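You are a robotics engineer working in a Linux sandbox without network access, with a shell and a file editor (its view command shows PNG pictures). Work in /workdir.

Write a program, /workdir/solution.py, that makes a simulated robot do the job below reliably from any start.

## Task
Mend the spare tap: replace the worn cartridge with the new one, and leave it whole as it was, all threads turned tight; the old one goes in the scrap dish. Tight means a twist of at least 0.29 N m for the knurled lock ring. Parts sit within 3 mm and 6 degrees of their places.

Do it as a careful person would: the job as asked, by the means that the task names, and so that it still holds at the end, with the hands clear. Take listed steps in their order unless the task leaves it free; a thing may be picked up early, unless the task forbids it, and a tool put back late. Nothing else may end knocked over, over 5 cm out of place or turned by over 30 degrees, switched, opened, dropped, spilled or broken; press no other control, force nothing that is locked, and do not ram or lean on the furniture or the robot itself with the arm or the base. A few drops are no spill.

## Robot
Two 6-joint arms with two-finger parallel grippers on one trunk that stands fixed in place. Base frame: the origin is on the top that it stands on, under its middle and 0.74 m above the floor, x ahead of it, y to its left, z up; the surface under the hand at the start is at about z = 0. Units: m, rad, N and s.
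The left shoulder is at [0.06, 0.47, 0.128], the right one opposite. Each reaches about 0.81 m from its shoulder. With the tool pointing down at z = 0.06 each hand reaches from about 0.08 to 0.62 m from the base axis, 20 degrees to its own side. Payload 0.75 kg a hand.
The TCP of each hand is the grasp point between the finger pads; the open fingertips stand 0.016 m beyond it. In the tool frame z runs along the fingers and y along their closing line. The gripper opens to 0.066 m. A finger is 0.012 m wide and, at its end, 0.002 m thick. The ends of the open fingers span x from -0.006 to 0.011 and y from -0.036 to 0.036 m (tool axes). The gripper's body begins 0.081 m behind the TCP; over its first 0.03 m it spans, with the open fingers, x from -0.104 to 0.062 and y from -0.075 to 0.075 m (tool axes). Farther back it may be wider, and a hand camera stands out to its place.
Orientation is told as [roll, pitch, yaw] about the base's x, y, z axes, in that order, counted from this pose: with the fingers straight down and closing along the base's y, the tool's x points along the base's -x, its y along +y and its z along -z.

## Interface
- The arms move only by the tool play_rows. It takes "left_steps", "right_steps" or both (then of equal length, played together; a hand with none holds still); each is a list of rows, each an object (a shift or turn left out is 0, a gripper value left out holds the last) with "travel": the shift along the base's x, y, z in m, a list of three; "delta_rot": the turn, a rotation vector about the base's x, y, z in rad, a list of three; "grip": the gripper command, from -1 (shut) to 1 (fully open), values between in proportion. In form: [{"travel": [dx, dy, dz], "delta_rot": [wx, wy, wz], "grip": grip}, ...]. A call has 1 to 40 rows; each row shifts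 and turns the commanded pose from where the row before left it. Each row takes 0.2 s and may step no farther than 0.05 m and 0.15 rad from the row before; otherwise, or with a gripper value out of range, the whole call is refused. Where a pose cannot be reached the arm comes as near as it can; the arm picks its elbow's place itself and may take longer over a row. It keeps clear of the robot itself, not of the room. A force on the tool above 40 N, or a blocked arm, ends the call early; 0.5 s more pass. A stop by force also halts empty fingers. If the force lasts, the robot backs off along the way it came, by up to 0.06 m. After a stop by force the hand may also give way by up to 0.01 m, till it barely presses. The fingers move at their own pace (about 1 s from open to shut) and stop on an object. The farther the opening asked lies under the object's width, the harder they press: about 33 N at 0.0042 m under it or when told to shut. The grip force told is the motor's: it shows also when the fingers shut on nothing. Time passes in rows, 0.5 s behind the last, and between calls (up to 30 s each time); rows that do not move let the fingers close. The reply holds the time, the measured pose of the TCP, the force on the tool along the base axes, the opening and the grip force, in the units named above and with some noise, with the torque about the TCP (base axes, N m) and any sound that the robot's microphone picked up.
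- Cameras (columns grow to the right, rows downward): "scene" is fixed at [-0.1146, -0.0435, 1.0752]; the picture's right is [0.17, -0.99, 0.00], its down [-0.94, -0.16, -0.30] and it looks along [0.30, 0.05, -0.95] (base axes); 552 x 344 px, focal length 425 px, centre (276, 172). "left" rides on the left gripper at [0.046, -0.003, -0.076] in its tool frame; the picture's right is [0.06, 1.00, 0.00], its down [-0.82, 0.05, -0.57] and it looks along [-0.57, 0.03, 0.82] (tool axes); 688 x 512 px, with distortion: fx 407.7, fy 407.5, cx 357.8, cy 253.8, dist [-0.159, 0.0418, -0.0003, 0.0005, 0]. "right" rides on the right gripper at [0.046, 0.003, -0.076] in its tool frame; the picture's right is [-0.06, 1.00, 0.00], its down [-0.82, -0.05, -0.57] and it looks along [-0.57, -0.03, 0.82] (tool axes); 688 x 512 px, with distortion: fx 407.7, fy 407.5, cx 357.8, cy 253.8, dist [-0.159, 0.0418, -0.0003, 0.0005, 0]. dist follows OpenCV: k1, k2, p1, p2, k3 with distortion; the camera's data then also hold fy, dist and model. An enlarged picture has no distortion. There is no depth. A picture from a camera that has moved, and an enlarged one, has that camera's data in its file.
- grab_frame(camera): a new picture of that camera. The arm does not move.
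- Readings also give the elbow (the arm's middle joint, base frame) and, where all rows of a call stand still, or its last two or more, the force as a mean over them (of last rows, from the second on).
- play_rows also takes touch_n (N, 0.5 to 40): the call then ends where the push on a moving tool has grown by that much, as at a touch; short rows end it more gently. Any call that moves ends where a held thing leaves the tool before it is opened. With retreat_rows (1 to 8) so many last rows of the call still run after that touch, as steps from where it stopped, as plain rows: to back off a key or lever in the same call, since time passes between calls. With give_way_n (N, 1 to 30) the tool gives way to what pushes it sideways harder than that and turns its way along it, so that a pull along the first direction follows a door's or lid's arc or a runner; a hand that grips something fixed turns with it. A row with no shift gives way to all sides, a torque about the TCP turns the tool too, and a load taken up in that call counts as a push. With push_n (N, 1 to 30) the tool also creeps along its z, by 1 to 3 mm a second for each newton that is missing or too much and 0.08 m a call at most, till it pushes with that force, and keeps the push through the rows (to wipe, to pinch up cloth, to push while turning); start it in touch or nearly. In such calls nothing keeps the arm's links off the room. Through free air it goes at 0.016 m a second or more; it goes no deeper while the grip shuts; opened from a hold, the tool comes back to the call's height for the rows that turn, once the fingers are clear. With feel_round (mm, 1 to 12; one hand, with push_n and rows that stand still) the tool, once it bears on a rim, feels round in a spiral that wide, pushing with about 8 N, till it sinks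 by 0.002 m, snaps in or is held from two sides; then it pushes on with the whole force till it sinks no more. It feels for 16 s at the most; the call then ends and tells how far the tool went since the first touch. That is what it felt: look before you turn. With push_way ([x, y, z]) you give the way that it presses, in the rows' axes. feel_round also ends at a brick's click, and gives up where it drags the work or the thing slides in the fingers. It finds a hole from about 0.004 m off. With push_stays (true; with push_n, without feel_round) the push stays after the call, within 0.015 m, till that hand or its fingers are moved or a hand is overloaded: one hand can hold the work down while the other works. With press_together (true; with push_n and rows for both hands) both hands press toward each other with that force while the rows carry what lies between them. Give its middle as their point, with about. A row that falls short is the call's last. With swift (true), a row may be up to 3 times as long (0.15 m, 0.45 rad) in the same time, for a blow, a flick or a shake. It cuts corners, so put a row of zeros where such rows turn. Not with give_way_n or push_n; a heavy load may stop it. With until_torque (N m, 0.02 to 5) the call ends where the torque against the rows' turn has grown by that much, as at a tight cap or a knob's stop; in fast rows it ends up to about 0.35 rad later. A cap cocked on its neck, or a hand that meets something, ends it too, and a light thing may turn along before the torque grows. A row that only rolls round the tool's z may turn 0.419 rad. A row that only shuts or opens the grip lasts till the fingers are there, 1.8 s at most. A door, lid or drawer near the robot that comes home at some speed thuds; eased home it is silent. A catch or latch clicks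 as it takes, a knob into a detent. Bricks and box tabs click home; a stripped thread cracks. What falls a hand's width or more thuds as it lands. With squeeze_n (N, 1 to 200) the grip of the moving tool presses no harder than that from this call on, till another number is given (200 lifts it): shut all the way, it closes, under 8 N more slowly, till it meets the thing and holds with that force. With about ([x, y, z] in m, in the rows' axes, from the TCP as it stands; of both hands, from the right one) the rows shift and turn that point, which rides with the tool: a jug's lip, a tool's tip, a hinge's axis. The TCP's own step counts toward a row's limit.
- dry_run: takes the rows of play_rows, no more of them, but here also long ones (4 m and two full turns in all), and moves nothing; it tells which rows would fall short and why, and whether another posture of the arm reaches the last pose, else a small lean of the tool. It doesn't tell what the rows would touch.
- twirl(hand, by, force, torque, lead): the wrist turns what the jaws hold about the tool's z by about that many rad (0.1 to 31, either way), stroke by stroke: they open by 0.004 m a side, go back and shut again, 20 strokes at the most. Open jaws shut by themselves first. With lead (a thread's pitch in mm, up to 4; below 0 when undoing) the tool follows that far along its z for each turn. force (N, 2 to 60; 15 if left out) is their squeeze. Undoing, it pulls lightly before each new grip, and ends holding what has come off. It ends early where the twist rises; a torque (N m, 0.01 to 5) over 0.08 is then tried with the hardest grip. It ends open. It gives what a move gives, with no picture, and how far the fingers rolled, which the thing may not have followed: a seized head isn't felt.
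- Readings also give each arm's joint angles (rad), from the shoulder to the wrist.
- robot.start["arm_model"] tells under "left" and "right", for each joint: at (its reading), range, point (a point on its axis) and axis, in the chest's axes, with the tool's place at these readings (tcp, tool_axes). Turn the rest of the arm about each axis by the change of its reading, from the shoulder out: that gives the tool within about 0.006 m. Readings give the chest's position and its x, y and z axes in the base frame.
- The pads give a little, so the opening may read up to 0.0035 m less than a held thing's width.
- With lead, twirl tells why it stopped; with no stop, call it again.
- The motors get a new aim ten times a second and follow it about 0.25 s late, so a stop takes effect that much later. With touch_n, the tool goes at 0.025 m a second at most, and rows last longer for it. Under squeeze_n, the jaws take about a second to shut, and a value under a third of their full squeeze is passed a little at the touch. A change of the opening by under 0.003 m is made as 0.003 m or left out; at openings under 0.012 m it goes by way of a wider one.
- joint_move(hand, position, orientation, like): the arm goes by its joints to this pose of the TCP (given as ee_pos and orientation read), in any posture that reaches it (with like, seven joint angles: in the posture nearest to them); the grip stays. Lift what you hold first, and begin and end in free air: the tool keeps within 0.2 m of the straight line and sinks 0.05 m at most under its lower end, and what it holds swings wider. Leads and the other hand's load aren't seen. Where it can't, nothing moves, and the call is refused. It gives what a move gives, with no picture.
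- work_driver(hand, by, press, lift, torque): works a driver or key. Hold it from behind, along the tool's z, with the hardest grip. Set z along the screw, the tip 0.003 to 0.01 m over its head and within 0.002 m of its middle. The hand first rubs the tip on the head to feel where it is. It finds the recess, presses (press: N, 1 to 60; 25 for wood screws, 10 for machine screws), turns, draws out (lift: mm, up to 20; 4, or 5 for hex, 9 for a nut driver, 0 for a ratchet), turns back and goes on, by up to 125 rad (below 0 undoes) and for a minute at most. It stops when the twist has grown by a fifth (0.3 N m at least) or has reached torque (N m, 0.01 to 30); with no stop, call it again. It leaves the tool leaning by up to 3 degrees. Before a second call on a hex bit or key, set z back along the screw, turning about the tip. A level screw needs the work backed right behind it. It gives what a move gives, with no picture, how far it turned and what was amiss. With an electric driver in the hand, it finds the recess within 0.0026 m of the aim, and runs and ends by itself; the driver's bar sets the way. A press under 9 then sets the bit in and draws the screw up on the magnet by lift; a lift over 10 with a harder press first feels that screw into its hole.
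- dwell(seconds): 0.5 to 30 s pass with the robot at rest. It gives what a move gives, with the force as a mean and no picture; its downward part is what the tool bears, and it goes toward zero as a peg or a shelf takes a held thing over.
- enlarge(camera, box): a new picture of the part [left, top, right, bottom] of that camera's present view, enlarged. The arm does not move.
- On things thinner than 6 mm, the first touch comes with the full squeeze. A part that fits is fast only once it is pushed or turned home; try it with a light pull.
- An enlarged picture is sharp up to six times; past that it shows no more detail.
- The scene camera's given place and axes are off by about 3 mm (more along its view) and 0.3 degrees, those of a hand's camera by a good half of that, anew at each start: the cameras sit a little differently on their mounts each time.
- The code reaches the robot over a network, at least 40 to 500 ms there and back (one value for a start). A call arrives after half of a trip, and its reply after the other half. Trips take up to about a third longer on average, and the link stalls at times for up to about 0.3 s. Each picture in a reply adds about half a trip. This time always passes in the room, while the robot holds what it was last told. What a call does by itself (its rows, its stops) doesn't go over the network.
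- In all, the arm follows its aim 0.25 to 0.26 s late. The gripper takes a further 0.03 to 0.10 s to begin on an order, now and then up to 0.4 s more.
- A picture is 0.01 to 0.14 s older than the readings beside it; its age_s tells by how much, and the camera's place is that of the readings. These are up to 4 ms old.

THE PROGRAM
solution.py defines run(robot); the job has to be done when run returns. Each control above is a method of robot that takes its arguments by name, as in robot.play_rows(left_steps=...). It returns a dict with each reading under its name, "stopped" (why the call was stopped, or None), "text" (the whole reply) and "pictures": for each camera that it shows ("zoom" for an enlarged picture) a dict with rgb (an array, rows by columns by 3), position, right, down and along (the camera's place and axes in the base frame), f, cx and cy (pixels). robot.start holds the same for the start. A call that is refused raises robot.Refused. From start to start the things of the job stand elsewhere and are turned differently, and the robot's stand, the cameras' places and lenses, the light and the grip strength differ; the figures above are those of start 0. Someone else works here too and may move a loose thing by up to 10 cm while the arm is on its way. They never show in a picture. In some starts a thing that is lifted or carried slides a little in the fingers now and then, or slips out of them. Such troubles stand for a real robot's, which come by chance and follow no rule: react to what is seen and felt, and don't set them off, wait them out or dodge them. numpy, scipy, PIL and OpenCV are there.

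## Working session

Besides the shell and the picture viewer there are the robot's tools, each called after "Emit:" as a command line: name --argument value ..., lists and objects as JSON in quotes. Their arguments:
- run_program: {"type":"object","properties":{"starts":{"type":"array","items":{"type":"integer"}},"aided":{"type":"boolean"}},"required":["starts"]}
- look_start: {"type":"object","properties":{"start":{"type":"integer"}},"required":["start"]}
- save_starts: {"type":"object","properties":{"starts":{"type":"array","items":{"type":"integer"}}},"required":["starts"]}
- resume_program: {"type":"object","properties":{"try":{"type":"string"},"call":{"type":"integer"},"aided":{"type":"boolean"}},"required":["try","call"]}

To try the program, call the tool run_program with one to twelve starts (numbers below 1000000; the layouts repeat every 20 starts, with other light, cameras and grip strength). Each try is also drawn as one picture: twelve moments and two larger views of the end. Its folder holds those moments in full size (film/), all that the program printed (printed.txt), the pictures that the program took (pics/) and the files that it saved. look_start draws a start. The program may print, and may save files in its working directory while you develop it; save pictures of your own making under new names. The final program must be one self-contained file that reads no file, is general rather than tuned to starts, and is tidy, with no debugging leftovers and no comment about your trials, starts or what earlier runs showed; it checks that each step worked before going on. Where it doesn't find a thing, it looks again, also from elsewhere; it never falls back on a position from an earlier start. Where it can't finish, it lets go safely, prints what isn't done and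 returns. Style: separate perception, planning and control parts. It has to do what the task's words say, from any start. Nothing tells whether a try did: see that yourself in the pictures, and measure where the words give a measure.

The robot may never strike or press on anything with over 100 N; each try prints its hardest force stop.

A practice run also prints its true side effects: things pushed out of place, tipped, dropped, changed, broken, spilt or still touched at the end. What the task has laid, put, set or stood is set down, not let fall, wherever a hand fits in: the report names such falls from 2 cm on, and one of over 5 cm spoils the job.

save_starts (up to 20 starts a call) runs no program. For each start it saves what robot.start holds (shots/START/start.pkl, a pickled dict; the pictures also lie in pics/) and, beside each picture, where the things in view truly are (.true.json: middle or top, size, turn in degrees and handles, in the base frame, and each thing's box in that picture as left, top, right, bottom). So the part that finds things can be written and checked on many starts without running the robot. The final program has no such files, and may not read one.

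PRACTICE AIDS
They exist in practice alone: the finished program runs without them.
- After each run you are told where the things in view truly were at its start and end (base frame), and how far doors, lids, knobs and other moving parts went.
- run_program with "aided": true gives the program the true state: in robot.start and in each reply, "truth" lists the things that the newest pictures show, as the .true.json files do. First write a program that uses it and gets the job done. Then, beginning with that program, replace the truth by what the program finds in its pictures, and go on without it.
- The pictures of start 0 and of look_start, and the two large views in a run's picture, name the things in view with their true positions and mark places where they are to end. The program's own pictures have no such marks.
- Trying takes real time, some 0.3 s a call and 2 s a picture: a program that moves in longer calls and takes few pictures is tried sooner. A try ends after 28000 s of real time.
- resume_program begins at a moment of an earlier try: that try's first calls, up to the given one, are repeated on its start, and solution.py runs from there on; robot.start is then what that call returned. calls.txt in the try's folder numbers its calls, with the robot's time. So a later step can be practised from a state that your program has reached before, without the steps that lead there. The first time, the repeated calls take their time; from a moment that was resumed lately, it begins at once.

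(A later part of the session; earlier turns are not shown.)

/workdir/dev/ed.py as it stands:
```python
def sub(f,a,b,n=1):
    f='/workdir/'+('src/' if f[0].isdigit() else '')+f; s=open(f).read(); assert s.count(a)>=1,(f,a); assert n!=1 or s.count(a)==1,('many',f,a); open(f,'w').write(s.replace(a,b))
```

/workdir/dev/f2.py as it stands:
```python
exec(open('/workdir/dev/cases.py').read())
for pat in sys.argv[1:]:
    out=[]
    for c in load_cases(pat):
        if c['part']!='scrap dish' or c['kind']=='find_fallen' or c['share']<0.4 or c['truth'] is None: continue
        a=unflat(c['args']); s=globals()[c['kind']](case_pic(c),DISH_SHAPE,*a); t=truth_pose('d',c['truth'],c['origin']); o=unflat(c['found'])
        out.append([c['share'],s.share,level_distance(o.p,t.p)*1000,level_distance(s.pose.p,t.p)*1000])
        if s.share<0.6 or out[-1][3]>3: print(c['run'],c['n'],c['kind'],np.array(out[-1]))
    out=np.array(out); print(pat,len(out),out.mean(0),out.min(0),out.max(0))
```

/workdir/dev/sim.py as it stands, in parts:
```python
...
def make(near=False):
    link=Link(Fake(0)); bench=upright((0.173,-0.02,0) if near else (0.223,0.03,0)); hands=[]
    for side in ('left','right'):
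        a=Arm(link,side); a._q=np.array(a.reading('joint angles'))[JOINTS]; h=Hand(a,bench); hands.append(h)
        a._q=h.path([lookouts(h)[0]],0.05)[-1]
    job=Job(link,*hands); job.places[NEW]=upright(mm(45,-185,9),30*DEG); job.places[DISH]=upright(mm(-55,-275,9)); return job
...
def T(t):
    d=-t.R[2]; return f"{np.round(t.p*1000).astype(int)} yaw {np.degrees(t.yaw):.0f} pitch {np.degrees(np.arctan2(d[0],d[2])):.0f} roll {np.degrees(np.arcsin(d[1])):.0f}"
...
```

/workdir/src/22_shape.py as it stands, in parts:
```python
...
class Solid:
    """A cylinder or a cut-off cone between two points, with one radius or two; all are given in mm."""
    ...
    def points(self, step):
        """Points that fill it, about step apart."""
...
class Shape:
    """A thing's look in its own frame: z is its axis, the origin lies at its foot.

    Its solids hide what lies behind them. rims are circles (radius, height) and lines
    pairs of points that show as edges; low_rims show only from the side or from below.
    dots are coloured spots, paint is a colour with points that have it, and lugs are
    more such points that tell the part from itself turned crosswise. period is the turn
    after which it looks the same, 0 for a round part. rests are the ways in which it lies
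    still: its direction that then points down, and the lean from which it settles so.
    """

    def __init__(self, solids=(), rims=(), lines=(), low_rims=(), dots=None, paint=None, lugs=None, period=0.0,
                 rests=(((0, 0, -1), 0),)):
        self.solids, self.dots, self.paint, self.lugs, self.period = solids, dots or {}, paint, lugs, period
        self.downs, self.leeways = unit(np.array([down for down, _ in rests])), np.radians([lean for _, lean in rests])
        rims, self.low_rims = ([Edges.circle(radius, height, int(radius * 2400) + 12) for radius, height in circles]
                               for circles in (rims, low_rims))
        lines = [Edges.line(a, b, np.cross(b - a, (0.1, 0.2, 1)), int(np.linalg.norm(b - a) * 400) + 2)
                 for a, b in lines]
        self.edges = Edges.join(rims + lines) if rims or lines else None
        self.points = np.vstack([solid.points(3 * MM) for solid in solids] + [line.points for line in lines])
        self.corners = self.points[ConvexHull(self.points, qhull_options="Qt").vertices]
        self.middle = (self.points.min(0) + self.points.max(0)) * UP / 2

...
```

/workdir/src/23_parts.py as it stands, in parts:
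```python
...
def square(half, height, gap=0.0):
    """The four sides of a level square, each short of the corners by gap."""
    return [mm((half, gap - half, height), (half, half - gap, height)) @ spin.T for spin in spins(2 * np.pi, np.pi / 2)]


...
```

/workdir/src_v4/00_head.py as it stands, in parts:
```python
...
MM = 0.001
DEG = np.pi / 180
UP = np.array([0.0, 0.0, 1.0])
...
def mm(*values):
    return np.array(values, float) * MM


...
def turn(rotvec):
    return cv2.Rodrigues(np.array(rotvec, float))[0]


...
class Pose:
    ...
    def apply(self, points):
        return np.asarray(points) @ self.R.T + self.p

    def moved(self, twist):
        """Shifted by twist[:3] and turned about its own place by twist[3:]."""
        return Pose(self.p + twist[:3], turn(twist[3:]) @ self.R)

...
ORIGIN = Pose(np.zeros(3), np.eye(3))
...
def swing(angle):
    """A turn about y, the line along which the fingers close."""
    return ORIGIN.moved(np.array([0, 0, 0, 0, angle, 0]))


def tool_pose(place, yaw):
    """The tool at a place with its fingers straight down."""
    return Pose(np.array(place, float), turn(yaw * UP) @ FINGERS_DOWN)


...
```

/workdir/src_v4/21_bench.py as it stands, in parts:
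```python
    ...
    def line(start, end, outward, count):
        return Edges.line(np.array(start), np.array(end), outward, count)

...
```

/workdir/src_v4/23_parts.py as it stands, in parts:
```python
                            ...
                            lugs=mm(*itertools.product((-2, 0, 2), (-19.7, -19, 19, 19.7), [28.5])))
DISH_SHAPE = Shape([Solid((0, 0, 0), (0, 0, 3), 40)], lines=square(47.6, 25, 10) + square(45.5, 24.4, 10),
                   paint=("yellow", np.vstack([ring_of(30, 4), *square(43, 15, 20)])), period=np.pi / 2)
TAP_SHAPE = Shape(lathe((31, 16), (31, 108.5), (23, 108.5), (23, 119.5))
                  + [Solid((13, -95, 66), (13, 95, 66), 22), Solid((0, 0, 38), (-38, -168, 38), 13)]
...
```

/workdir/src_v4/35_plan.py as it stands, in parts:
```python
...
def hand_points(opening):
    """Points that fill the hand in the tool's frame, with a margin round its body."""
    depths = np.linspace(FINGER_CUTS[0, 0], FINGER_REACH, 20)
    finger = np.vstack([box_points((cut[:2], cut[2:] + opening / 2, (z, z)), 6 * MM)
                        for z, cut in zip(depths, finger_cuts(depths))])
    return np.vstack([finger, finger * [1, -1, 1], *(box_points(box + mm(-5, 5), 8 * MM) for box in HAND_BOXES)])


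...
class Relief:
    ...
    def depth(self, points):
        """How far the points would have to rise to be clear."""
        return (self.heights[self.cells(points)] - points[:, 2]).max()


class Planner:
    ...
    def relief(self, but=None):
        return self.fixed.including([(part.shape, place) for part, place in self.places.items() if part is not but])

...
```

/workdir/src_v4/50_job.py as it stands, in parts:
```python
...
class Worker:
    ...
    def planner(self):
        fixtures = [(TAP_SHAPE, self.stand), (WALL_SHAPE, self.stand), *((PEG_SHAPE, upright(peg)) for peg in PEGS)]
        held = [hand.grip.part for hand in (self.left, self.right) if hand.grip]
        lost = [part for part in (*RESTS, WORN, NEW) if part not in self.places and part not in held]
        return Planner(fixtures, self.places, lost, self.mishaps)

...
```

```bash
cd /workdir && export OMP_NUM_THREADS=1 && cp src_v4/23_parts.py src/23_parts.py && python3 - <<'E'
exec(open('dev/ed.py').read())
sub('23_parts.py','''DISH_SHAPE = Shape([Solid((0, 0, 0), (0, 0, 3), 40)], lines=square(47.6, 25, 10) + square(45.5, 24.4, 10),
''','''DISH_SHAPE = Shape([Solid((0, 0, 0), (0, 0, 3), 40)], lines=square(47.6, 25, 10) + square(45.5, 24.4, 10),
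                   bulk=square(47, 25, 5) + square(44.5, 25),
''')
sub('22_shape.py','''    Its solids hide what lies behind them. rims are circles (radius, height) and lines
    pairs of points that show as edges; low_rims show only from the side or from below.
    dots are coloured spots, paint is a colour with points that have it, and lugs are
    more such points that tell the part from itself turned crosswise. period is the turn
    after which it looks the same, 0 for a round part. rests are the ways in which it lies
    still: its direction that then points down, and the lean from which it settles so.
    """

    def __init__(self, solids=(), rims=(), lines=(), low_rims=(), dots=None, paint=None, lugs=None, period=0.0,
                 rests=(((0, 0, -1), 0),)):
''','''    Its solids hide what lies behind them. rims are circles (radius, height) and lines
    pairs of points that show as edges; low_rims show only from the side or from below,
    and bulk is more points to keep clear of. dots are coloured spots, paint is a colour
    with points that have it, and lugs are more such points that tell the part from itself
    turned crosswise. period is the turn after which it looks the same, 0 for a round part.
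    rests are the ways in which it lies still: its direction that then points down, and the
    lean from which it settles so.
    """

    def __init__(self, solids=(), rims=(), lines=(), low_rims=(), bulk=(), dots=None, paint=None, lugs=None,
                 period=0.0, rests=(((0, 0, -1), 0),)):
''')
sub('22_shape.py','''        self.points = np.vstack([solid.points(3 * MM) for solid in solids] + [line.points for line in lines])
''','''        self.points = np.vstack([*(solid.points(3 * MM) for solid in solids), *(line.points for line in lines), *bulk])
''')
E
python3 dev/f2.py 044 | tail -4; cat > /tmp/r.py <<'E'
exec(open('/workdir/dev/sim.py').read())
job=make(False); rel=job.planner().relief()
ax=turn(-101*DEG*UP)
tool=tool_pose(mm(30,-228,33),-101*DEG)
for pitch in (41,-41):
  for roll in (5,-5):
    t=tool@swing(pitch*DEG)@ORIGIN.moved(np.r_[0,0,0,roll*DEG,0,0]); print(T(t),rel.depth(t.apply(hand_points(57.5*MM)))*1000)
E
python3 /tmp/r.py; SRC=src_v4 python3 /tmp/r.py; sh dev/mk.sh full.py
```

```text
044_start509 116 find_near [1.   1.   3.01 3.01]
044_start509 116 find_near [1.   1.   3.01 3.01]
044_start511 178 find_near [0.64 0.66 3.92 3.97]
044 90 [0.93 0.95 1.71 1.37] [0.44 0.49 0.04 0.04] [ 1.    1.   35.77 35.77]
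[  30 -228   33] yaw -98 pitch -41 roll 4 44.93699471611576
[  30 -228   33] yaw -104 pitch -41 roll -4 4.286308483826253
[  30 -228   33] yaw -104 pitch 41 roll 4 13.984089958091527
[  30 -228   33] yaw -98 pitch 41 roll -4 4.61120172649801
[  30 -228   33] yaw -98 pitch -41 roll 4 44.93699471611576
[  30 -228   33] yaw -104 pitch -41 roll -4 -1.0719418845498916
[  30 -228   33] yaw -104 pitch 41 roll 4 13.984089958091527
[  30 -228   33] yaw -98 pitch 41 roll -4 4.61120172649801
```

Emit:
run_program --starts '[511,501,11,313,600,601,606,611,614,616,618,607]' --aided true

```text
start 511: the program ran to its end; ended at 730 s after 293 calls; force stops 0; side effects: none; picture: runs/047_start511/film.png
truly, at the start (base frame, m): new cartridge middle [0.218, -0.205, 0.047], turned -60.0 degrees; cover dome middle [0.173, -0.02, 0.129], turned -90.0 degrees; tap handle middle [0.14, -0.02, 0.168], turned -90.0 degrees; scrap dish inside top [0.118, -0.295, 0.013], turned -90.0 degrees; scrap dish middle [0.118, -0.295, 0.022], turned -90.0 degrees; tap leaflet middle [0.391, -0.049, 0.133], turned -85.0 degrees; trap leaflet middle [0.617, 0.412, 0.133], turned -90.0 degrees; yellow t-shirt middle [0.319, -0.557, 0.037], its own corners (two of the hem, then the upper outer ends) [[0.323, -0.636, 0.006], [0.315, -0.564, 0.006], [0.417, -0.508, 0.006], [0.242, -0.612, 0.006]], the middle of its top edge [0.342, -0.473, 0.01], 21% lying open; washing basket middle [0.328, -0.56, 0.04], turned 0.0 degrees; tap stand middle [0.181, -0.047, 0.065], turned -90.0 degrees
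truly, at the end (base frame, m): cover dome middle [0.174, -0.02, 0.129], turned -89.0 degrees; tap handle middle [0.14, -0.02, 0.168], turned -90.0 degrees; worn cartridge middle [0.118, -0.295, 0.051], turned -90.0 degrees; scrap dish inside top [0.118, -0.295, 0.013], turned -90.0 degrees; scrap dish middle [0.118, -0.295, 0.022], turned -90.0 degrees; yellow t-shirt middle [0.319, -0.557, 0.037], its own corners (two of the hem, then the upper outer ends) [[0.323, -0.636, 0.006], [0.315, -0.564, 0.006], [0.417, -0.508, 0.006], [0.242, -0.612, 0.006]], the middle of its top edge [0.342, -0.473, 0.01], 21% lying open; washing basket middle [0.328, -0.56, 0.04], turned 0.0 degrees; tap stand middle [0.181, -0.047, 0.065], turned -90.0 degrees; tap leaflet middle [0.391, -0.049, 0.133], turned -85.0 degrees; tap parts board middle [0.158, -0.02, 0.01], turned -90.0 degrees; trap leaflet middle [0.617, 0.412, 0.133], turned -90.0 degrees

start 501: the program ran to its end; ended at 817 s after 308 calls; force stops 0; side effects: none; picture: runs/047_start501/film.png
truly, at the start (base frame, m): new cartridge middle [0.268, -0.155, 0.047], turned -60.0 degrees; cover dome middle [0.223, 0.03, 0.129], turned -90.0 degrees; tap handle middle [0.19, 0.03, 0.168], turned -90.0 degrees; scrap dish inside top [0.255, -0.251, 0.013], turned 4.0 degrees; tap stand middle [0.231, 0.003, 0.065], turned -90.0 degrees; tap leaflet middle [0.439, -0.063, 0.133], turned -91.0 degrees; scrap dish middle [0.255, -0.251, 0.022], turned 4.0 degrees; tap parts board middle [0.208, 0.03, 0.01], turned -90.0 degrees; yellow t-shirt middle [0.369, -0.507, 0.037], its own corners (two of the hem, then the upper outer ends) [[0.373, -0.586, 0.006], [0.365, -0.514, 0.006], [0.467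, -0.458, 0.006], [0.292, -0.562, 0.006]], the middle of its top edge [0.392, -0.423, 0.01], 21% lying open; washing basket middle [0.378, -0.51, 0.04], turned 0.0 degrees; filter leaflet middle [0.667, 0.03, 0.133], turned -90.0 degrees
truly, at the end (base frame, m): cover dome middle [0.223, 0.03, 0.129], turned -90.0 degrees; tap handle middle [0.189, 0.03, 0.168], turned -90.0 degrees; worn cartridge middle [0.256, -0.253, 0.051], turned -90.0 degrees; scrap dish inside top [0.255, -0.251, 0.013], turned 4.0 degrees; scrap dish middle [0.255, -0.251, 0.022], turned 4.0 degrees; yellow t-shirt middle [0.369, -0.507, 0.037], its own corners (two of the hem, then the upper outer ends) [[0.373, -0.586, 0.006], [0.365, -0.514, 0.006], [0.467, -0.458, 0.006], [0.292, -0.562, 0.006]], the middle of its top edge [0.392, -0.423, 0.01], 21% lying open; washing basket middle [0.378, -0.51, 0.04], turned 0.0 degrees; tap leaflet middle [0.439, -0.063, 0.133], turned -91.0 degrees; tap stand middle [0.23, 0.003, 0.065], turned -90.0 degrees; tap parts board middle [0.208, 0.03, 0.01], turned -90.0 degrees; trap leaflet middle [0.667, 0.462, 0.133], turned -90.0 degrees

start 11: the program ran to its end; ended at 721 s after 304 calls; force stops 0; side effects: none; picture: runs/047_start11/film.png
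truly, at the start (base frame, m): new cartridge middle [0.218, -0.205, 0.047], turned -60.0 degrees; cover dome middle [0.173, -0.02, 0.129], turned -90.0 degrees; tap handle middle [0.14, -0.02, 0.168], turned -90.0 degrees; scrap dish inside top [0.118, -0.295, 0.013], turned -90.0 degrees; yellow t-shirt middle [0.319, -0.557, 0.037], its own corners (two of the hem, then the upper outer ends) [[0.323, -0.636, 0.006], [0.315, -0.564, 0.006], [0.417, -0.508, 0.006], [0.242, -0.612, 0.006]], the middle of its top edge [0.342, -0.473, 0.01], 21% lying open; washing basket middle [0.328, -0.56, 0.04], turned 0.0 degrees; scrap dish middle [0.118, -0.295, 0.022], turned -90.0 degrees; trap leaflet middle [0.617, 0.412, 0.133], turned -90.0 degrees; tap leaflet middle [0.391, -0.049, 0.133], turned -85.0 degrees
truly, at the end (base frame, m): cover dome middle [0.173, -0.02, 0.129], turned -90.0 degrees; tap handle middle [0.14, -0.021, 0.168], turned -90.0 degrees; worn cartridge middle [0.119, -0.292, 0.051], turned -90.0 degrees; scrap dish inside top [0.118, -0.295, 0.013], turned -90.0 degrees; scrap dish middle [0.118, -0.295, 0.022], turned -90.0 degrees; yellow t-shirt middle [0.319, -0.557, 0.037], its own corners (two of the hem, then the upper outer ends) [[0.323, -0.636, 0.006], [0.315, -0.564, 0.006], [0.417, -0.508, 0.006], [0.242, -0.612, 0.006]], the middle of its top edge [0.342, -0.473, 0.01], 21% lying open; washing basket middle [0.328, -0.56, 0.04], turned 0.0 degrees; tap stand middle [0.181, -0.048, 0.065], turned -90.0 degrees; tap leaflet middle [0.391, -0.049, 0.133], turned -85.0 degrees; tap parts board middle [0.158, -0.02, 0.01], turned -90.0 degrees; trap leaflet middle [0.617, 0.412, 0.133], turned -90.0 degrees

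start 313: the program ran to its end; ended at 639 s after 285 calls; force stops 0; side effects: none; picture: runs/047_start313/film.png
truly, at the start (base frame, m): new cartridge middle [0.268, -0.155, 0.047], turned -60.0 degrees; cover dome middle [0.223, 0.03, 0.129], turned -90.0 degrees; tap handle middle [0.19, 0.03, 0.168], turned -90.0 degrees; scrap dish inside top [0.168, -0.245, 0.013], turned -90.0 degrees; tap stand middle [0.231, 0.003, 0.065], turned -90.0 degrees; tap leaflet middle [0.442, 0.073, 0.133], turned -86.0 degrees; tap parts board middle [0.208, 0.03, 0.01], turned -90.0 degrees; scrap dish middle [0.168, -0.245, 0.022], turned -90.0 degrees; yellow t-shirt middle [0.369, -0.507, 0.037], its own corners (two of the hem, then the upper outer ends) [[0.373, -0.586, 0.006], [0.365, -0.514, 0.006], [0.467, -0.458, 0.006], [0.292, -0.562, 0.006]], the middle of its top edge [0.392, -0.423, 0.01], 21% lying open; filter leaflet middle [0.667, 0.03, 0.133], turned -90.0 degrees; washing basket middle [0.378, -0.51, 0.04], turned 0.0 degrees
truly, at the end (base frame, m): cover dome middle [0.223, 0.029, 0.129], turned -90.0 degrees; tap handle middle [0.19, 0.029, 0.168], turned -90.0 degrees; worn cartridge middle [0.169, -0.244, 0.051], turned -90.0 degrees; scrap dish inside top [0.168, -0.245, 0.013], turned -90.0 degrees; scrap dish middle [0.168, -0.245, 0.022], turned -90.0 degrees; yellow t-shirt middle [0.369, -0.507, 0.037], its own corners (two of the hem, then the upper outer ends) [[0.373, -0.586, 0.006], [0.365, -0.514, 0.006], [0.467, -0.458, 0.006], [0.292, -0.562, 0.006]], the middle of its top edge [0.392, -0.423, 0.01], 21% lying open; washing basket middle [0.378, -0.51, 0.04], turned 0.0 degrees; tap stand middle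 [0.23, 0.002, 0.065], turned -90.0 degrees; tap leaflet middle [0.442, 0.073, 0.133], turned -86.0 degrees; tap parts board middle [0.208, 0.03, 0.01], turned -90.0 degrees; trap leaflet middle [0.667, 0.462, 0.133], turned -90.0 degrees

start 600: the program ran to its end; ended at 671 s after 278 calls; force stops 0; side effects: none; picture: runs/047_start600/film.png
truly, at the start (base frame, m): new cartridge middle [0.268, -0.155, 0.047], turned -60.0 degrees; cover dome middle [0.223, 0.03, 0.129], turned -90.0 degrees; tap handle middle [0.19, 0.03, 0.168], turned -90.0 degrees; scrap dish inside top [0.168, -0.245, 0.013], turned -90.0 degrees; tap stand middle [0.231, 0.003, 0.065], turned -90.0 degrees; tap leaflet middle [0.444, 0.047, 0.133], turned -87.0 degrees; tap parts board middle [0.208, 0.03, 0.01], turned -90.0 degrees; scrap dish middle [0.168, -0.245, 0.022], turned -90.0 degrees; yellow t-shirt middle [0.369, -0.507, 0.037], its own corners (two of the hem, then the upper outer ends) [[0.373, -0.586, 0.006], [0.365, -0.514, 0.006], [0.467, -0.458, 0.006], [0.292, -0.562, 0.006]], the middle of its top edge [0.392, -0.423, 0.01], 21% lying open; filter leaflet middle [0.667, 0.03, 0.133], turned -90.0 degrees; washing basket middle [0.378, -0.51, 0.04], turned 0.0 degrees
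truly, at the end (base frame, m): cover dome middle [0.223, 0.031, 0.129], turned -90.0 degrees; tap handle middle [0.189, 0.031, 0.168], turned -90.0 degrees; worn cartridge middle [0.169, -0.242, 0.051], turned -90.0 degrees; scrap dish inside top [0.168, -0.244, 0.013], turned -90.0 degrees; scrap dish middle [0.168, -0.244, 0.022], turned -90.0 degrees; yellow t-shirt middle [0.369, -0.507, 0.037], its own corners (two of the hem, then the upper outer ends) [[0.373, -0.586, 0.006], [0.365, -0.514, 0.006], [0.467, -0.458, 0.006], [0.292, -0.562, 0.006]], the middle of its top edge [0.392, -0.423, 0.01], 21% lying open; washing basket middle [0.378, -0.51, 0.04], turned 0.0 degrees; tap stand middle [0.23, 0.004, 0.065], turned -90.0 degrees; tap parts board middle [0.208, 0.03, 0.01], turned -90.0 degrees; tap leaflet middle [0.444, 0.047, 0.133], turned -87.0 degrees; trap leaflet middle [0.667, 0.462, 0.133], turned -90.0 degrees

start 601: the program ran to its end; ended at 684 s after 303 calls; force stops 0; side effects: none; picture: runs/047_start601/film.png
truly, at the start (base frame, m): new cartridge middle [0.268, -0.155, 0.047], turned -60.0 degrees; cover dome middle [0.223, 0.03, 0.129], turned -90.0 degrees; tap handle middle [0.19, 0.03, 0.168], turned -90.0 degrees; scrap dish inside top [0.255, -0.251, 0.013], turned 4.0 degrees; tap stand middle [0.231, 0.003, 0.065], turned -90.0 degrees; tap leaflet middle [0.439, -0.063, 0.133], turned -91.0 degrees; scrap dish middle [0.255, -0.251, 0.022], turned 4.0 degrees; tap parts board middle [0.208, 0.03, 0.01], turned -90.0 degrees; yellow t-shirt middle [0.369, -0.507, 0.037], its own corners (two of the hem, then the upper outer ends) [[0.373, -0.586, 0.006], [0.365, -0.514, 0.006], [0.467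, -0.458, 0.006], [0.292, -0.562, 0.006]], the middle of its top edge [0.392, -0.423, 0.01], 21% lying open; filter leaflet middle [0.667, 0.03, 0.133], turned -90.0 degrees; washing basket middle [0.378, -0.51, 0.04], turned 0.0 degrees
truly, at the end (base frame, m): cover dome middle [0.223, 0.031, 0.129], turned -90.0 degrees; tap handle middle [0.189, 0.031, 0.168], turned -90.0 degrees; worn cartridge middle [0.257, -0.25, 0.05], turned -91.0 degrees; scrap dish inside top [0.255, -0.251, 0.013], turned 4.0 degrees; scrap dish middle [0.255, -0.251, 0.022], turned 4.0 degrees; yellow t-shirt middle [0.369, -0.507, 0.037], its own corners (two of the hem, then the upper outer ends) [[0.373, -0.586, 0.006], [0.365, -0.514, 0.006], [0.467, -0.458, 0.006], [0.292, -0.562, 0.006]], the middle of its top edge [0.392, -0.423, 0.01], 21% lying open; washing basket middle [0.378, -0.51, 0.04], turned 0.0 degrees; tap leaflet middle [0.439, -0.063, 0.133], turned -91.0 degrees; tap stand middle [0.23, 0.004, 0.065], turned -90.0 degrees; tap parts board middle [0.208, 0.03, 0.01], turned -90.0 degrees; trap leaflet middle [0.667, 0.462, 0.133], turned -90.0 degrees

start 606: the program ran to its end; ended at 631 s after 284 calls; force stops 0; side effects: none; picture: runs/047_start606/film.png
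truly, at the start (base frame, m): new cartridge middle [0.268, -0.155, 0.047], turned -60.0 degrees; cover dome middle [0.223, 0.03, 0.129], turned -90.0 degrees; tap handle middle [0.19, 0.03, 0.168], turned -90.0 degrees; scrap dish inside top [0.238, -0.248, 0.013], turned -8.0 degrees; tap stand middle [0.231, 0.003, 0.065], turned -90.0 degrees; tap leaflet middle [0.437, 0.048, 0.133], turned -94.0 degrees; scrap dish middle [0.238, -0.248, 0.022], turned -8.0 degrees; tap parts board middle [0.208, 0.03, 0.01], turned -90.0 degrees; yellow t-shirt middle [0.369, -0.507, 0.037], its own corners (two of the hem, then the upper outer ends) [[0.373, -0.586, 0.006], [0.365, -0.514, 0.006], [0.467, -0.458, 0.006], [0.292, -0.562, 0.006]], the middle of its top edge [0.392, -0.423, 0.01], 21% lying open; filter leaflet middle [0.667, 0.03, 0.133], turned -90.0 degrees; washing basket middle [0.378, -0.51, 0.04], turned 0.0 degrees
truly, at the end (base frame, m): cover dome middle [0.224, 0.028, 0.129], turned -90.0 degrees; tap handle middle [0.19, 0.029, 0.168], turned -90.0 degrees; worn cartridge middle [0.239, -0.249, 0.05], turned -90.0 degrees; scrap dish inside top [0.238, -0.248, 0.013], turned -8.0 degrees; scrap dish middle [0.238, -0.248, 0.022], turned -8.0 degrees; yellow t-shirt middle [0.369, -0.507, 0.037], its own corners (two of the hem, then the upper outer ends) [[0.373, -0.586, 0.006], [0.365, -0.514, 0.006], [0.467, -0.458, 0.006], [0.292, -0.562, 0.006]], the middle of its top edge [0.392, -0.423, 0.01], 21% lying open; washing basket middle [0.378, -0.51, 0.04], turned 0.0 degrees; tap stand middle [0.231, 0.002, 0.065], turned -90.0 degrees; tap leaflet middle [0.437, 0.048, 0.133], turned -94.0 degrees; tap parts board middle [0.208, 0.03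, 0.01], turned -90.0 degrees; trap leaflet middle [0.667, 0.462, 0.133], turned -90.0 degrees

start 611: the program ran to its end; ended at 688 s after 293 calls; force stops 0; side effects: none; picture: runs/047_start611/film.png
truly, at the start (base frame, m): new cartridge middle [0.218, -0.205, 0.047], turned -60.0 degrees; cover dome middle [0.173, -0.02, 0.129], turned -90.0 degrees; tap handle middle [0.14, -0.02, 0.168], turned -90.0 degrees; scrap dish inside top [0.118, -0.295, 0.013], turned -90.0 degrees; yellow t-shirt middle [0.319, -0.557, 0.037], its own corners (two of the hem, then the upper outer ends) [[0.323, -0.636, 0.006], [0.315, -0.564, 0.006], [0.417, -0.508, 0.006], [0.242, -0.612, 0.006]], the middle of its top edge [0.342, -0.473, 0.01], 21% lying open; scrap dish middle [0.118, -0.295, 0.022], turned -90.0 degrees; washing basket middle [0.328, -0.56, 0.04], turned 0.0 degrees; trap leaflet middle [0.617, 0.412, 0.133], turned -90.0 degrees; tap leaflet middle [0.391, -0.05, 0.133], turned -85.0 degrees
truly, at the end (base frame, m): cover dome middle [0.174, -0.022, 0.129], turned -90.0 degrees; tap handle middle [0.14, -0.021, 0.168], turned -91.0 degrees; worn cartridge middle [0.118, -0.295, 0.051], turned -90.0 degrees; scrap dish inside top [0.118, -0.295, 0.013], turned -90.0 degrees; scrap dish middle [0.118, -0.295, 0.022], turned -90.0 degrees; yellow t-shirt middle [0.319, -0.557, 0.037], its own corners (two of the hem, then the upper outer ends) [[0.323, -0.636, 0.006], [0.315, -0.564, 0.006], [0.417, -0.508, 0.006], [0.242, -0.612, 0.006]], the middle of its top edge [0.342, -0.473, 0.01], 21% lying open; washing basket middle [0.328, -0.56, 0.04], turned 0.0 degrees; tap stand middle [0.181, -0.049, 0.065], turned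 -90.0 degrees; tap leaflet middle [0.391, -0.05, 0.133], turned -85.0 degrees; tap parts board middle [0.158, -0.021, 0.01], turned -90.0 degrees; trap leaflet middle [0.617, 0.412, 0.133], turned -90.0 degrees

start 614: the program ran to its end; ended at 940 s after 403 calls; force stops 0; side effects: none; picture: runs/047_start614/film.png
truly, at the start (base frame, m): new cartridge middle [0.218, -0.205, 0.047], turned -60.0 degrees; cover dome middle [0.173, -0.02, 0.129], turned -90.0 degrees; tap handle middle [0.14, -0.02, 0.168], turned -90.0 degrees; scrap dish inside top [0.118, -0.295, 0.013], turned -90.0 degrees; yellow t-shirt middle [0.319, -0.557, 0.037], its own corners (two of the hem, then the upper outer ends) [[0.323, -0.636, 0.006], [0.315, -0.564, 0.006], [0.417, -0.508, 0.006], [0.242, -0.612, 0.006]], the middle of its top edge [0.342, -0.473, 0.01], 21% lying open; scrap dish middle [0.118, -0.295, 0.022], turned -90.0 degrees; washing basket middle [0.328, -0.56, 0.04], turned 0.0 degrees; trap leaflet middle [0.617, 0.412, 0.133], turned -90.0 degrees; tap stand middle [0.181, -0.047, 0.065], turned -90.0 degrees
truly, at the end (base frame, m): cover dome middle [0.173, -0.022, 0.129], turned -91.0 degrees; tap handle middle [0.14, -0.021, 0.168], turned -92.0 degrees; worn cartridge middle [0.118, -0.296, 0.051], turned -90.0 degrees; scrap dish inside top [0.118, -0.295, 0.013], turned -90.0 degrees; scrap dish middle [0.118, -0.295, 0.022], turned -90.0 degrees; yellow t-shirt middle [0.319, -0.557, 0.037], its own corners (two of the hem, then the upper outer ends) [[0.323, -0.636, 0.006], [0.315, -0.564, 0.006], [0.417, -0.508, 0.006], [0.242, -0.612, 0.006]], the middle of its top edge [0.342, -0.473, 0.01], 21% lying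 open; washing basket middle [0.328, -0.56, 0.04], turned 0.0 degrees; tap leaflet middle [0.39, 0.066, 0.133], turned -88.0 degrees; tap stand middle [0.181, -0.049, 0.065], turned -90.0 degrees; tap parts board middle [0.158, -0.021, 0.01], turned -90.0 degrees; trap leaflet middle [0.617, 0.412, 0.133], turned -90.0 degrees

start 616: the program ran to its end; ended at 720 s after 318 calls; force stops 1, the hardest at 40 N; side effects: none; picture: runs/047_start616/film.png
truly, at the start (base frame, m): new cartridge middle [0.218, -0.205, 0.047], turned -60.0 degrees; cover dome middle [0.173, -0.02, 0.129], turned -90.0 degrees; tap handle middle [0.14, -0.02, 0.168], turned -90.0 degrees; scrap dish inside top [0.118, -0.295, 0.013], turned -90.0 degrees; yellow t-shirt middle [0.319, -0.557, 0.037], its own corners (two of the hem, then the upper outer ends) [[0.323, -0.636, 0.006], [0.315, -0.564, 0.006], [0.417, -0.508, 0.006], [0.242, -0.612, 0.006]], the middle of its top edge [0.342, -0.473, 0.01], 21% lying open; washing basket middle [0.328, -0.56, 0.04], turned 0.0 degrees; trap leaflet middle [0.617, 0.412, 0.133], turned -90.0 degrees; scrap dish middle [0.118, -0.295, 0.022], turned -90.0 degrees
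truly, at the end (base frame, m): cover dome middle [0.172, -0.02, 0.129], turned -91.0 degrees; tap handle middle [0.139, -0.02, 0.168], turned -89.0 degrees; worn cartridge middle [0.118, -0.294, 0.051], turned -91.0 degrees; scrap dish inside top [0.118, -0.295, 0.013], turned -90.0 degrees; scrap dish middle [0.118, -0.295, 0.022], turned -90.0 degrees; yellow t-shirt middle [0.319, -0.557, 0.037], its own corners (two of the hem, then the upper outer ends) [[0.323, -0.636, 0.006], [0.315, -0.564, 0.006], [0.417, -0.508, 0.006], [0.242, -0.612, 0.006]], the middle of its top edge [0.342, -0.473, 0.01], 21% lying open; washing basket middle [0.328, -0.56, 0.04], turned 0.0 degrees; tap stand middle [0.18, -0.047, 0.065], turned -90.0 degrees; tap leaflet middle [0.387, -0.063, 0.133], turned -92.0 degrees; tap parts board middle [0.158, -0.02, 0.01], turned -90.0 degrees; trap leaflet middle [0.617, 0.412, 0.133], turned -90.0 degrees

start 618: the program ran to its end; ended at 880 s after 356 calls; force stops 0; side effects: none; picture: runs/047_start618/film.png
truly, at the start (base frame, m): new cartridge middle [0.218, -0.205, 0.047], turned -60.0 degrees; cover dome middle [0.173, -0.02, 0.129], turned -90.0 degrees; tap handle middle [0.14, -0.02, 0.168], turned -90.0 degrees; scrap dish inside top [0.118, -0.295, 0.013], turned -90.0 degrees; yellow t-shirt middle [0.319, -0.557, 0.037], its own corners (two of the hem, then the upper outer ends) [[0.323, -0.636, 0.006], [0.315, -0.564, 0.006], [0.417, -0.508, 0.006], [0.242, -0.612, 0.006]], the middle of its top edge [0.342, -0.473, 0.01], 21% lying open; washing basket middle [0.328, -0.56, 0.04], turned 0.0 degrees; scrap dish middle [0.118, -0.295, 0.022], turned -90.0 degrees; trap leaflet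 middle [0.617, 0.412, 0.133], turned -90.0 degrees
truly, at the end (base frame, m): cover dome middle [0.173, -0.019, 0.129], turned -91.0 degrees; tap handle middle [0.14, -0.019, 0.168], turned -90.0 degrees; worn cartridge middle [0.12, -0.294, 0.051], turned -90.0 degrees; scrap dish inside top [0.118, -0.295, 0.013], turned -90.0 degrees; scrap dish middle [0.118, -0.295, 0.022], turned -90.0 degrees; yellow t-shirt middle [0.319, -0.557, 0.037], its own corners (two of the hem, then the upper outer ends) [[0.323, -0.636, 0.006], [0.315, -0.564, 0.006], [0.417, -0.508, 0.006], [0.242, -0.612, 0.006]], the middle of its top edge [0.342, -0.473, 0.01], 21% lying open; washing basket middle [0.328, -0.56, 0.04], turned 0.0 degrees; tap leaflet middle [0.393, 0.039, 0.133], turned -92.0 degrees; tap stand middle [0.181, -0.046, 0.065], turned -90.0 degrees; tap parts board middle [0.158, -0.02, 0.01], turned -90.0 degrees; trap leaflet middle [0.617, 0.412, 0.133], turned -90.0 degrees

start 607: the program ran to its end; ended at 736 s after 311 calls; force stops 0; side effects: none; picture: runs/047_start607/film.png
truly, at the start (base frame, m): new cartridge middle [0.268, -0.155, 0.047], turned -60.0 degrees; cover dome middle [0.223, 0.03, 0.129], turned -90.0 degrees; tap handle middle [0.19, 0.03, 0.168], turned -90.0 degrees; scrap dish inside top [0.168, -0.245, 0.013], turned -90.0 degrees; tap leaflet middle [0.424, -0.016, 0.133], turned -90.0 degrees; scrap dish middle [0.168, -0.245, 0.022], turned -90.0 degrees; tap stand middle [0.231, 0.003, 0.065], turned -90.0 degrees; tap parts board middle [0.208, 0.03, 0.01], turned -90.0 degrees; yellow t-shirt middle [0.369, -0.507, 0.037], its own corners (two of the hem, then the upper outer ends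) [[0.373, -0.586, 0.006], [0.365, -0.514, 0.006], [0.467, -0.458, 0.006], [0.292, -0.562, 0.006]], the middle of its top edge [0.392, -0.423, 0.01], 21% lying open; trap leaflet middle [0.667, 0.462, 0.133], turned -90.0 degrees; washing basket middle [0.378, -0.51, 0.04], turned 0.0 degrees
truly, at the end (base frame, m): new cartridge middle [0.223, 0.031, 0.128], turned -93.0 degrees; cover dome middle [0.223, 0.031, 0.129], turned -90.0 degrees; tap handle middle [0.163, 0.25, 0.021], turned 97.0 degrees; worn cartridge middle [0.169, -0.245, 0.051], turned -90.0 degrees; scrap dish inside top [0.168, -0.245, 0.013], turned -90.0 degrees; scrap dish middle [0.168, -0.245, 0.022], turned -90.0 degrees; tap stand middle [0.23, 0.004, 0.065], turned -90.0 degrees; tap leaflet middle [0.424, -0.016, 0.133], turned -90.0 degrees; tap parts board middle [0.208, 0.03, 0.01], turned -90.0 degrees; yellow t-shirt middle [0.369, -0.507, 0.037], its own corners (two of the hem, then the upper outer ends) [[0.373, -0.586, 0.006], [0.365, -0.514, 0.006], [0.467, -0.458, 0.006], [0.292, -0.562, 0.006]], the middle of its top edge [0.392, -0.423, 0.01], 21% lying open; washing basket middle [0.378, -0.51, 0.04], turned 0.0 degrees; filter leaflet middle [0.667, 0.03, 0.133], turned -90.0 degrees; trap leaflet middle [0.667, 0.462, 0.133], turned -90.0 degrees
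```

```bash
cd /workdir && python3 dev/sm.py 047 | cut -c1-220; sed -n '/== 13/,$p' runs/047_start607/notes.txt | cut -c1-200
```

```text
##### 047_start11
== 0 find the new cartridge and the dish (call 2, t 6)
    standing scrap dish 0.89 72 [ -52.9 -275.9   12.2] err [ 2.1 -0.9  2.7] 0.2
== 3 take off the cover dome (call 24, t 56)
    held cover dome 0.84 77 [-34.7 235.2  52.5] err [0.3 1.2 0.5] (yaw -0) truetilt 3 slide [ 0.9  0.2  5.1 -0.1  2.4 -0. ]
== 11 put back the heat limit ring (call 235, t 558)
    standing heat limit ring 0.00 0  TRUE [  0.   -1.  133.5] yaw -0.0  tilt 0
== DONE (call 304, t 721)

##### 047_start313
== 5 take off the lock ring (call 53, t 116)
    held lock ring 0.95 83 [-45.  300.9  55. ] err [-0.  -1.1  0.5] (yaw -121) truetilt 2 slide [-0.9  0.1  1.1 -0.4  1.7  0.2]
== DONE (call 285, t 639)

##### 047_start501
== 5 take off the lock ring (call 53, t 139)
    held lock ring 0.90 84 [-45.8 300.5  53. ] err [ 0.2 -0.5  0.5] (yaw -121) truetilt 3 slide [-0.5  0.1  3.1 -0.2  2.4 -0.2]
== 7 put the worn cartridge in the scrap dish (call 114, t 302)
    near scrap dish 0.97 52 [  32.2 -283.7    8.6] err [ 0.2 -2.7 -0.9] -0.5
== 11 put back the heat limit ring (call 233, t 615)
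    standing heat limit ring 0.00 0  TRUE [  0.    0.  133.5] yaw -0.0  tilt 0
== 12 put back the cover dome (call 250, t 658)
  ! 255 stopped in row 8 (left hand): the held thing left the tool; the commanded pose is now the measured one
Trying again: the left hand was stopped on its way.
== DONE (call 308, t 816)

##### 047_start511
== 5 take off the lock ring (call 60, t 143)
    held lock ring 0.92 83 [-44.9 301.1  54.3] err [ 0.1  0.1 -0.2] (yaw -121) truetilt 3 slide [-2.3  0.1  1.4  0.2  2.5 -0.4]
    Wstanding handle 0.51 71 [-11.4 128.9   8.5] err [  2.6 -36.1  -0.7] -163.9 1s
== 9 put back the thrust ring (call 147, t 365)
    held thrust ring 0.83 79 [  2.3  -2.7 177.2] err [-0.7  1.3  2.7] (yaw -1) slide [-0.1  0.  -1.3 -0.2  2.5  0. ]
== DONE (call 293, t 730)

##### 047_start600
== 3 take off the cover dome (call 27, t 61)
    held cover dome 0.90 78 [-34.3 234.9  53. ] err [-0.3 -0.1  0. ] (yaw -0) truetilt 2 slide [ 0.9 -0.   3.9  0.1  1.3 -0. ]
== DONE (call 278, t 671)

##### 047_start601
== DONE (call 303, t 684)

##### 047_start606
== 11 put back the heat limit ring (call 218, t 488)
    standing heat limit ring 0.00 0  TRUE [  0.   -2.  133.5] yaw -0.0  tilt 0
== DONE (call 284, t 631)

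##### 047_start607
== 3 take off the cover dome (call 26, t 58)
    held cover dome 0.85 78 [-33.8 235.7  51.7] err [ 0.2  0.7 -0.3] (yaw -0) truetilt 2 slide [ 0.3  0.2  5.5 -0.1  1.6  0. ]
== 13 put back the handle (call 292, t 671)
  ! 299 stopped in row 5 (left hand): the held thing left the tool; the commanded pose is now the measured one
Trying again: the left hand was stopped on its way.
    fallen handle 0.81 77 [111.9  26.1  27.6] err [ 204.7 -189.9   22.4] 116.5 truetilt 176 9s
    fallen handle 0.70 160 [ 92.6 190.1  31.2] err [185.3 -25.9  26. ] 87.2 truetilt 176 13s
    near handle 0.68 100 [ 96.2 181.1  31.3] err [189.  -34.9  26.1] 83.7 truetilt 176
    near handle 0.95 100 [ 95.9 173.7  31.4] err [188.7 -42.3  26.2] 84.1 truetilt 176
    near handle 0.93 100 [ 95.8 175.1  31.5] err [188.5 -40.9  26.3] 84.2 truetilt 176
Traceback (most recent call last):
run>main>do_steps>do>fit>transfer><run_path>.Failure: the handle lies where the fingers cannot get at it


##### 047_start611
== 0 find the new cartridge and the dish (call 2, t 6)
    standing scrap dish 0.85 71 [ -52.7 -276.1   12.7] err [ 2.3 -1.1  3.2] 0.1
== 12 put back the cover dome (call 243, t 570)
    standing cover dome 0.30 95 [-167.9    8.    -0.3] err [-168.9   10.  -110.3] (yaw -0)
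== DONE (call 293, t 688)

##### 047_start614
== 3 take off the cover dome (call 27, t 58)
  ! 34 stopped in row 8 (left hand): the held thing left the tool; the commanded pose is now the measured one
Trying again: the left hand was stopped on its way.
== 4 take off the heat limit ring (call 58, t 134)
    standing heat limit ring 0.00 0  TRUE [  0.    0.  133.5] yaw -0.0  tilt 0
    Wstanding handle 0.42 87 [ 71.8 154.8  10.5] err [ 86.8 -10.2   1.3] 87.4 1s
== 7 put the worn cartridge in the scrap dish (call 138, t 319)
  ! 146 stopped in row 6 (right hand): the held thing left the tool; the commanded pose is now the measured one
Trying again: the right hand was stopped on its way.
== 9 put back the thrust ring (call 183, t 427)
    lower False calls 196-204 miss [ 3.4  0.8  4.5 -0.2  0.   0.5] F [1. 0. 1.]
Trying again: the thrust ring is not in the fingers.
    fallen thrust ring 0.50 86 [ -1.   -1.6 139.3] err [-3.   0.4 -1.2] (yaw 10) truetilt 35
    fallen thrust ring 0.56 172 [  2.7  -0.8 140.9] err [0.7 1.2 0.4] (yaw 10) truetilt 35 2s
    fallen thrust ring 0.88 238 [  0.1  -1.3 142. ] err [-1.9  0.7  1.5] (yaw 10) truetilt 35 6s
    near thrust ring 0.89 95 [  0.7  -1.5 141.8] err [-1.3  0.5  1.3] (yaw 10) truetilt 35
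  ODDplacing 221 [ 54 151  27] yaw -30 pitch 20 roll 0 tilt 10 0.3s
  look 223 l at [ 55 150 108] NOFIT 23 1.00 inn [0. 0. 0.] st [ 0.2 -0.9  0.1]
    held thrust ring 0.81 77 [ 55.2 150.   93.8] err [-0.8  0.   1.3] (yaw -17) truetilt 10 slide [-0.1  0.1 -0.2  0.2 -0.7 -1.5]
  ODDplacing 223 [ 54 151  27] yaw -30 pitch 20 roll 0 tilt 10 0.3s
    lower False calls 224-227 miss [ 0.9 -2.3  3.  -0.5 -0.2 -0.6] F [ 0. -1.  1.]
== 10 put back the lock ring (call 252, t 609)
  SHORT 269 left hand out of reach, approached as far as the arm can row 21 (row 21: the arm would meet the robot's body; short by 0.0 m and 0.122 rad)
Trying again: the left hand was stopped on its way.
== 12 put back the cover dome (call 347, t 815)
    standing cover dome 0.45 39 [-209.4   12.8    0.1] err [-209.4   14.8 -109.9] (yaw -1)
== 13 put back the handle (call 371, t 870)
  SHORT 378 left hand out of reach, approached as far as the arm can row 17 (row 17: the arm would meet the robot's body; short by 0.004 m and 0.0 rad)
Trying again: the left hand was stopped on its way.
== DONE (call 403, t 940)

##### 047_start616
== 3 take off the cover dome (call 28, t 59)
    held cover dome 0.86 77 [-34.5 234.2  54. ] err [-0.5  0.2  0. ] (yaw -0) truetilt 2 slide [ 0.4  0.3  3.2 -0.4  0.8  0. ]
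== 5 take off the lock ring (call 58, t 127)
  ! 89 stopped in row 6 (left hand): the force on the tool passed its limit at 40 N (the readings are from after the stop); the commanded pose is now the mea
Trying again: the left hand was stopped on its way.
    held lock ring 0.87 84 [-45.3 299.4  53.2] err [-0.3  0.4 -0.3] (yaw -120) truetilt 4 slide [ 0.4  0.1  5.5 -0.4  3.2  0.2]
== 7 put the worn cartridge in the scrap dish (call 117, t 264)
    held worn cartridge 0.51 56 [ -54.2 -273.3   92.9] err [-0.2 -0.3  1.4] 0.7 slide [-0.5 -1.  -0.1 -0.2 -0.5 -0.6]
== DONE (call 318, t 720)

##### 047_start618
== 9 put back the thrust ring (call 150, t 368)
    held thrust ring 0.86 82 [  0.2  -0.4 172.7] err [-0.8  0.6  1.2] (yaw -0) truetilt 3 slide [ 0.8  0.1  2.7  0.1  4.9 -0.1]
    lower False calls 162-169 miss [ 0.4 -1.7 13.  -1.  -0.3  0.1] F [ 0. -2.  7.]
Trying again: the thrust ring does not go down.
    held thrust ring 0.49 92 [ -1.3   2.1 176.7] err [-0.3  3.1  0.2] (yaw -0) truetilt 37 slide [ 3.8  0.2 -3.3 -0.3 28.9  0.7]
    lower False calls 173-180 miss [-0.3 -1.2 10.5 -1.2 -0.3  0.2] F [-0. -0.  6.]
Trying again: the thrust ring does not go down.
    held thrust ring 0.49 90 [ -3.4   1.3 179.1] err [-2.4  2.3  0.6] (yaw 29) truetilt 38 slide [ 3.8 -0.  -5.4 -0.2 28.5  0.6]
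    lower False calls 185-193 miss [ 1.2 -2.3  7.1 -1.1  0.8  0. ] F [-1.  4.  1.]
Trying again: the thrust ring does not go down.
    held thrust ring 0.42 90 [ -3.5   0.7 182.3] err [-2.5  1.7 -4.2] (yaw 29) truetilt 31 slide [ 3.9  0.1 -4.1  0.3 30.  -0.8]
== 12 put back the cover dome (call 302, t 751)
    held cover dome 0.90 77 [  2.3   2.4 172.1] err [-0.7  0.4  1.1] (yaw -0) truetilt 2 slide [ 1.4  0.1  3.9 -0.1  2.7  0.1]
== DONE (call 356, t 880)

== 13 put back the handle (call 292, t 671)
  look 294 l at [-14 164  76] 52 0.88 inn [-0.1  0.1 -0.1] st [-0.5  0.8 -0. ]
    near handle 0.89 82 [-14.8 166.    8.5] err [ 0.2 -0.  -0.7] -0.3
  pick 294 l handle w43 cost 0 [-15 166  31] yaw -20 pitch -0 roll -0
  placing 298 [ -1   1 174] yaw -20 pitch 0 roll 0 tilt 0 0.1s
  ! 299 stopped in row 5 (left hand): the held thing left the tool; the commanded pose is now the measured one
Trying again: the left hand was stopped on its way.
  look 303 l at [  0 109 214] 198 0.92 inn [ 0.1 -0.2  0.1] st [-0.4  1.1 -0. ]
    fallen handle 0.81 77 [111.9  26.1  27.6] err [ 204.7 -189.9   22.4] 116.5 truetilt 176 9s
  look 305 l at [-51 170 200] 195 0.96 inn [-0.2  0.2  0. ] st [-0.5  0.8 -0. ]
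    fallen handle 0.70 160 [ 92.6 190.1  31.2] err [185.3 -25.9  26. ] 87.2 truetilt 176 13s
  look 307 l at [ 93 189 181] 112 0.94 inn [ 0.2  0.1 -0.3] st [-0.5  0.8 -0. ]
    near handle 0.68 100 [ 96.2 181.1  31.3] err [189.  -34.9  26.1] 83.7 truetilt 176
  look 309 l at [ 96 181 192] 113 0.95 inn [ 0.   0.  -0.1] st [-0.6  0.7 -0. ]
    near handle 0.95 100 [ 95.9 173.7  31.4] err [188.7 -42.3  26.2] 84.1 truetilt 176
  look 311 l at [ 97 174 192] 114 0.92 inn [-0.1  0.  -0.1] st [-0.5  0.7 -0. ]
    near handle 0.93 100 [ 95.8 175.1  31.5] err [188.5 -40.9  26.3] 84.2 truetilt 176
Traceback (most recent call last):
  File "solution.py", line 2245, in run
    try: main(SPY)
         ~~~~^^^^^
  File "solution.py", line 2249, in main
    link=Link(robot); job=Job(link,*find_hands(link)); do_steps(job)
                                                       ~~~~~~~~^^^^^
  File "solution.py", line 2230, in do_steps
    print(f'== {i} {name} (call {SPY.n}, t {SPY.t:.0f})'); job.do(*step)
                                                           ~~~~~~^^^^^^^
  File "solution.py", line 2083, in do
    if step(*arguments):
       ~~~~^^^^^^^^^^^^
  File "solution.py", line 2051, in fit
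    if not self.transfer(hand, part, lambda: seat(loose), lambda place: is_at(part, place, seat(0), loose)):
           ~~~~~~~~~~~~~^^^^^^^^^^^^^^^^^^^^^^^^^^^^^^^^^^^^^^^^^^^^^^^^^^^^^^^^^^^^^^^^^^^^^^^^^^^^^^^^^^^
  File "solution.py", line 1906, in transfer
    raise Failure(f"the {part} lies where the fingers cannot get at it")
<run_path>.Failure: the handle lies where the fingers cannot get at it
```

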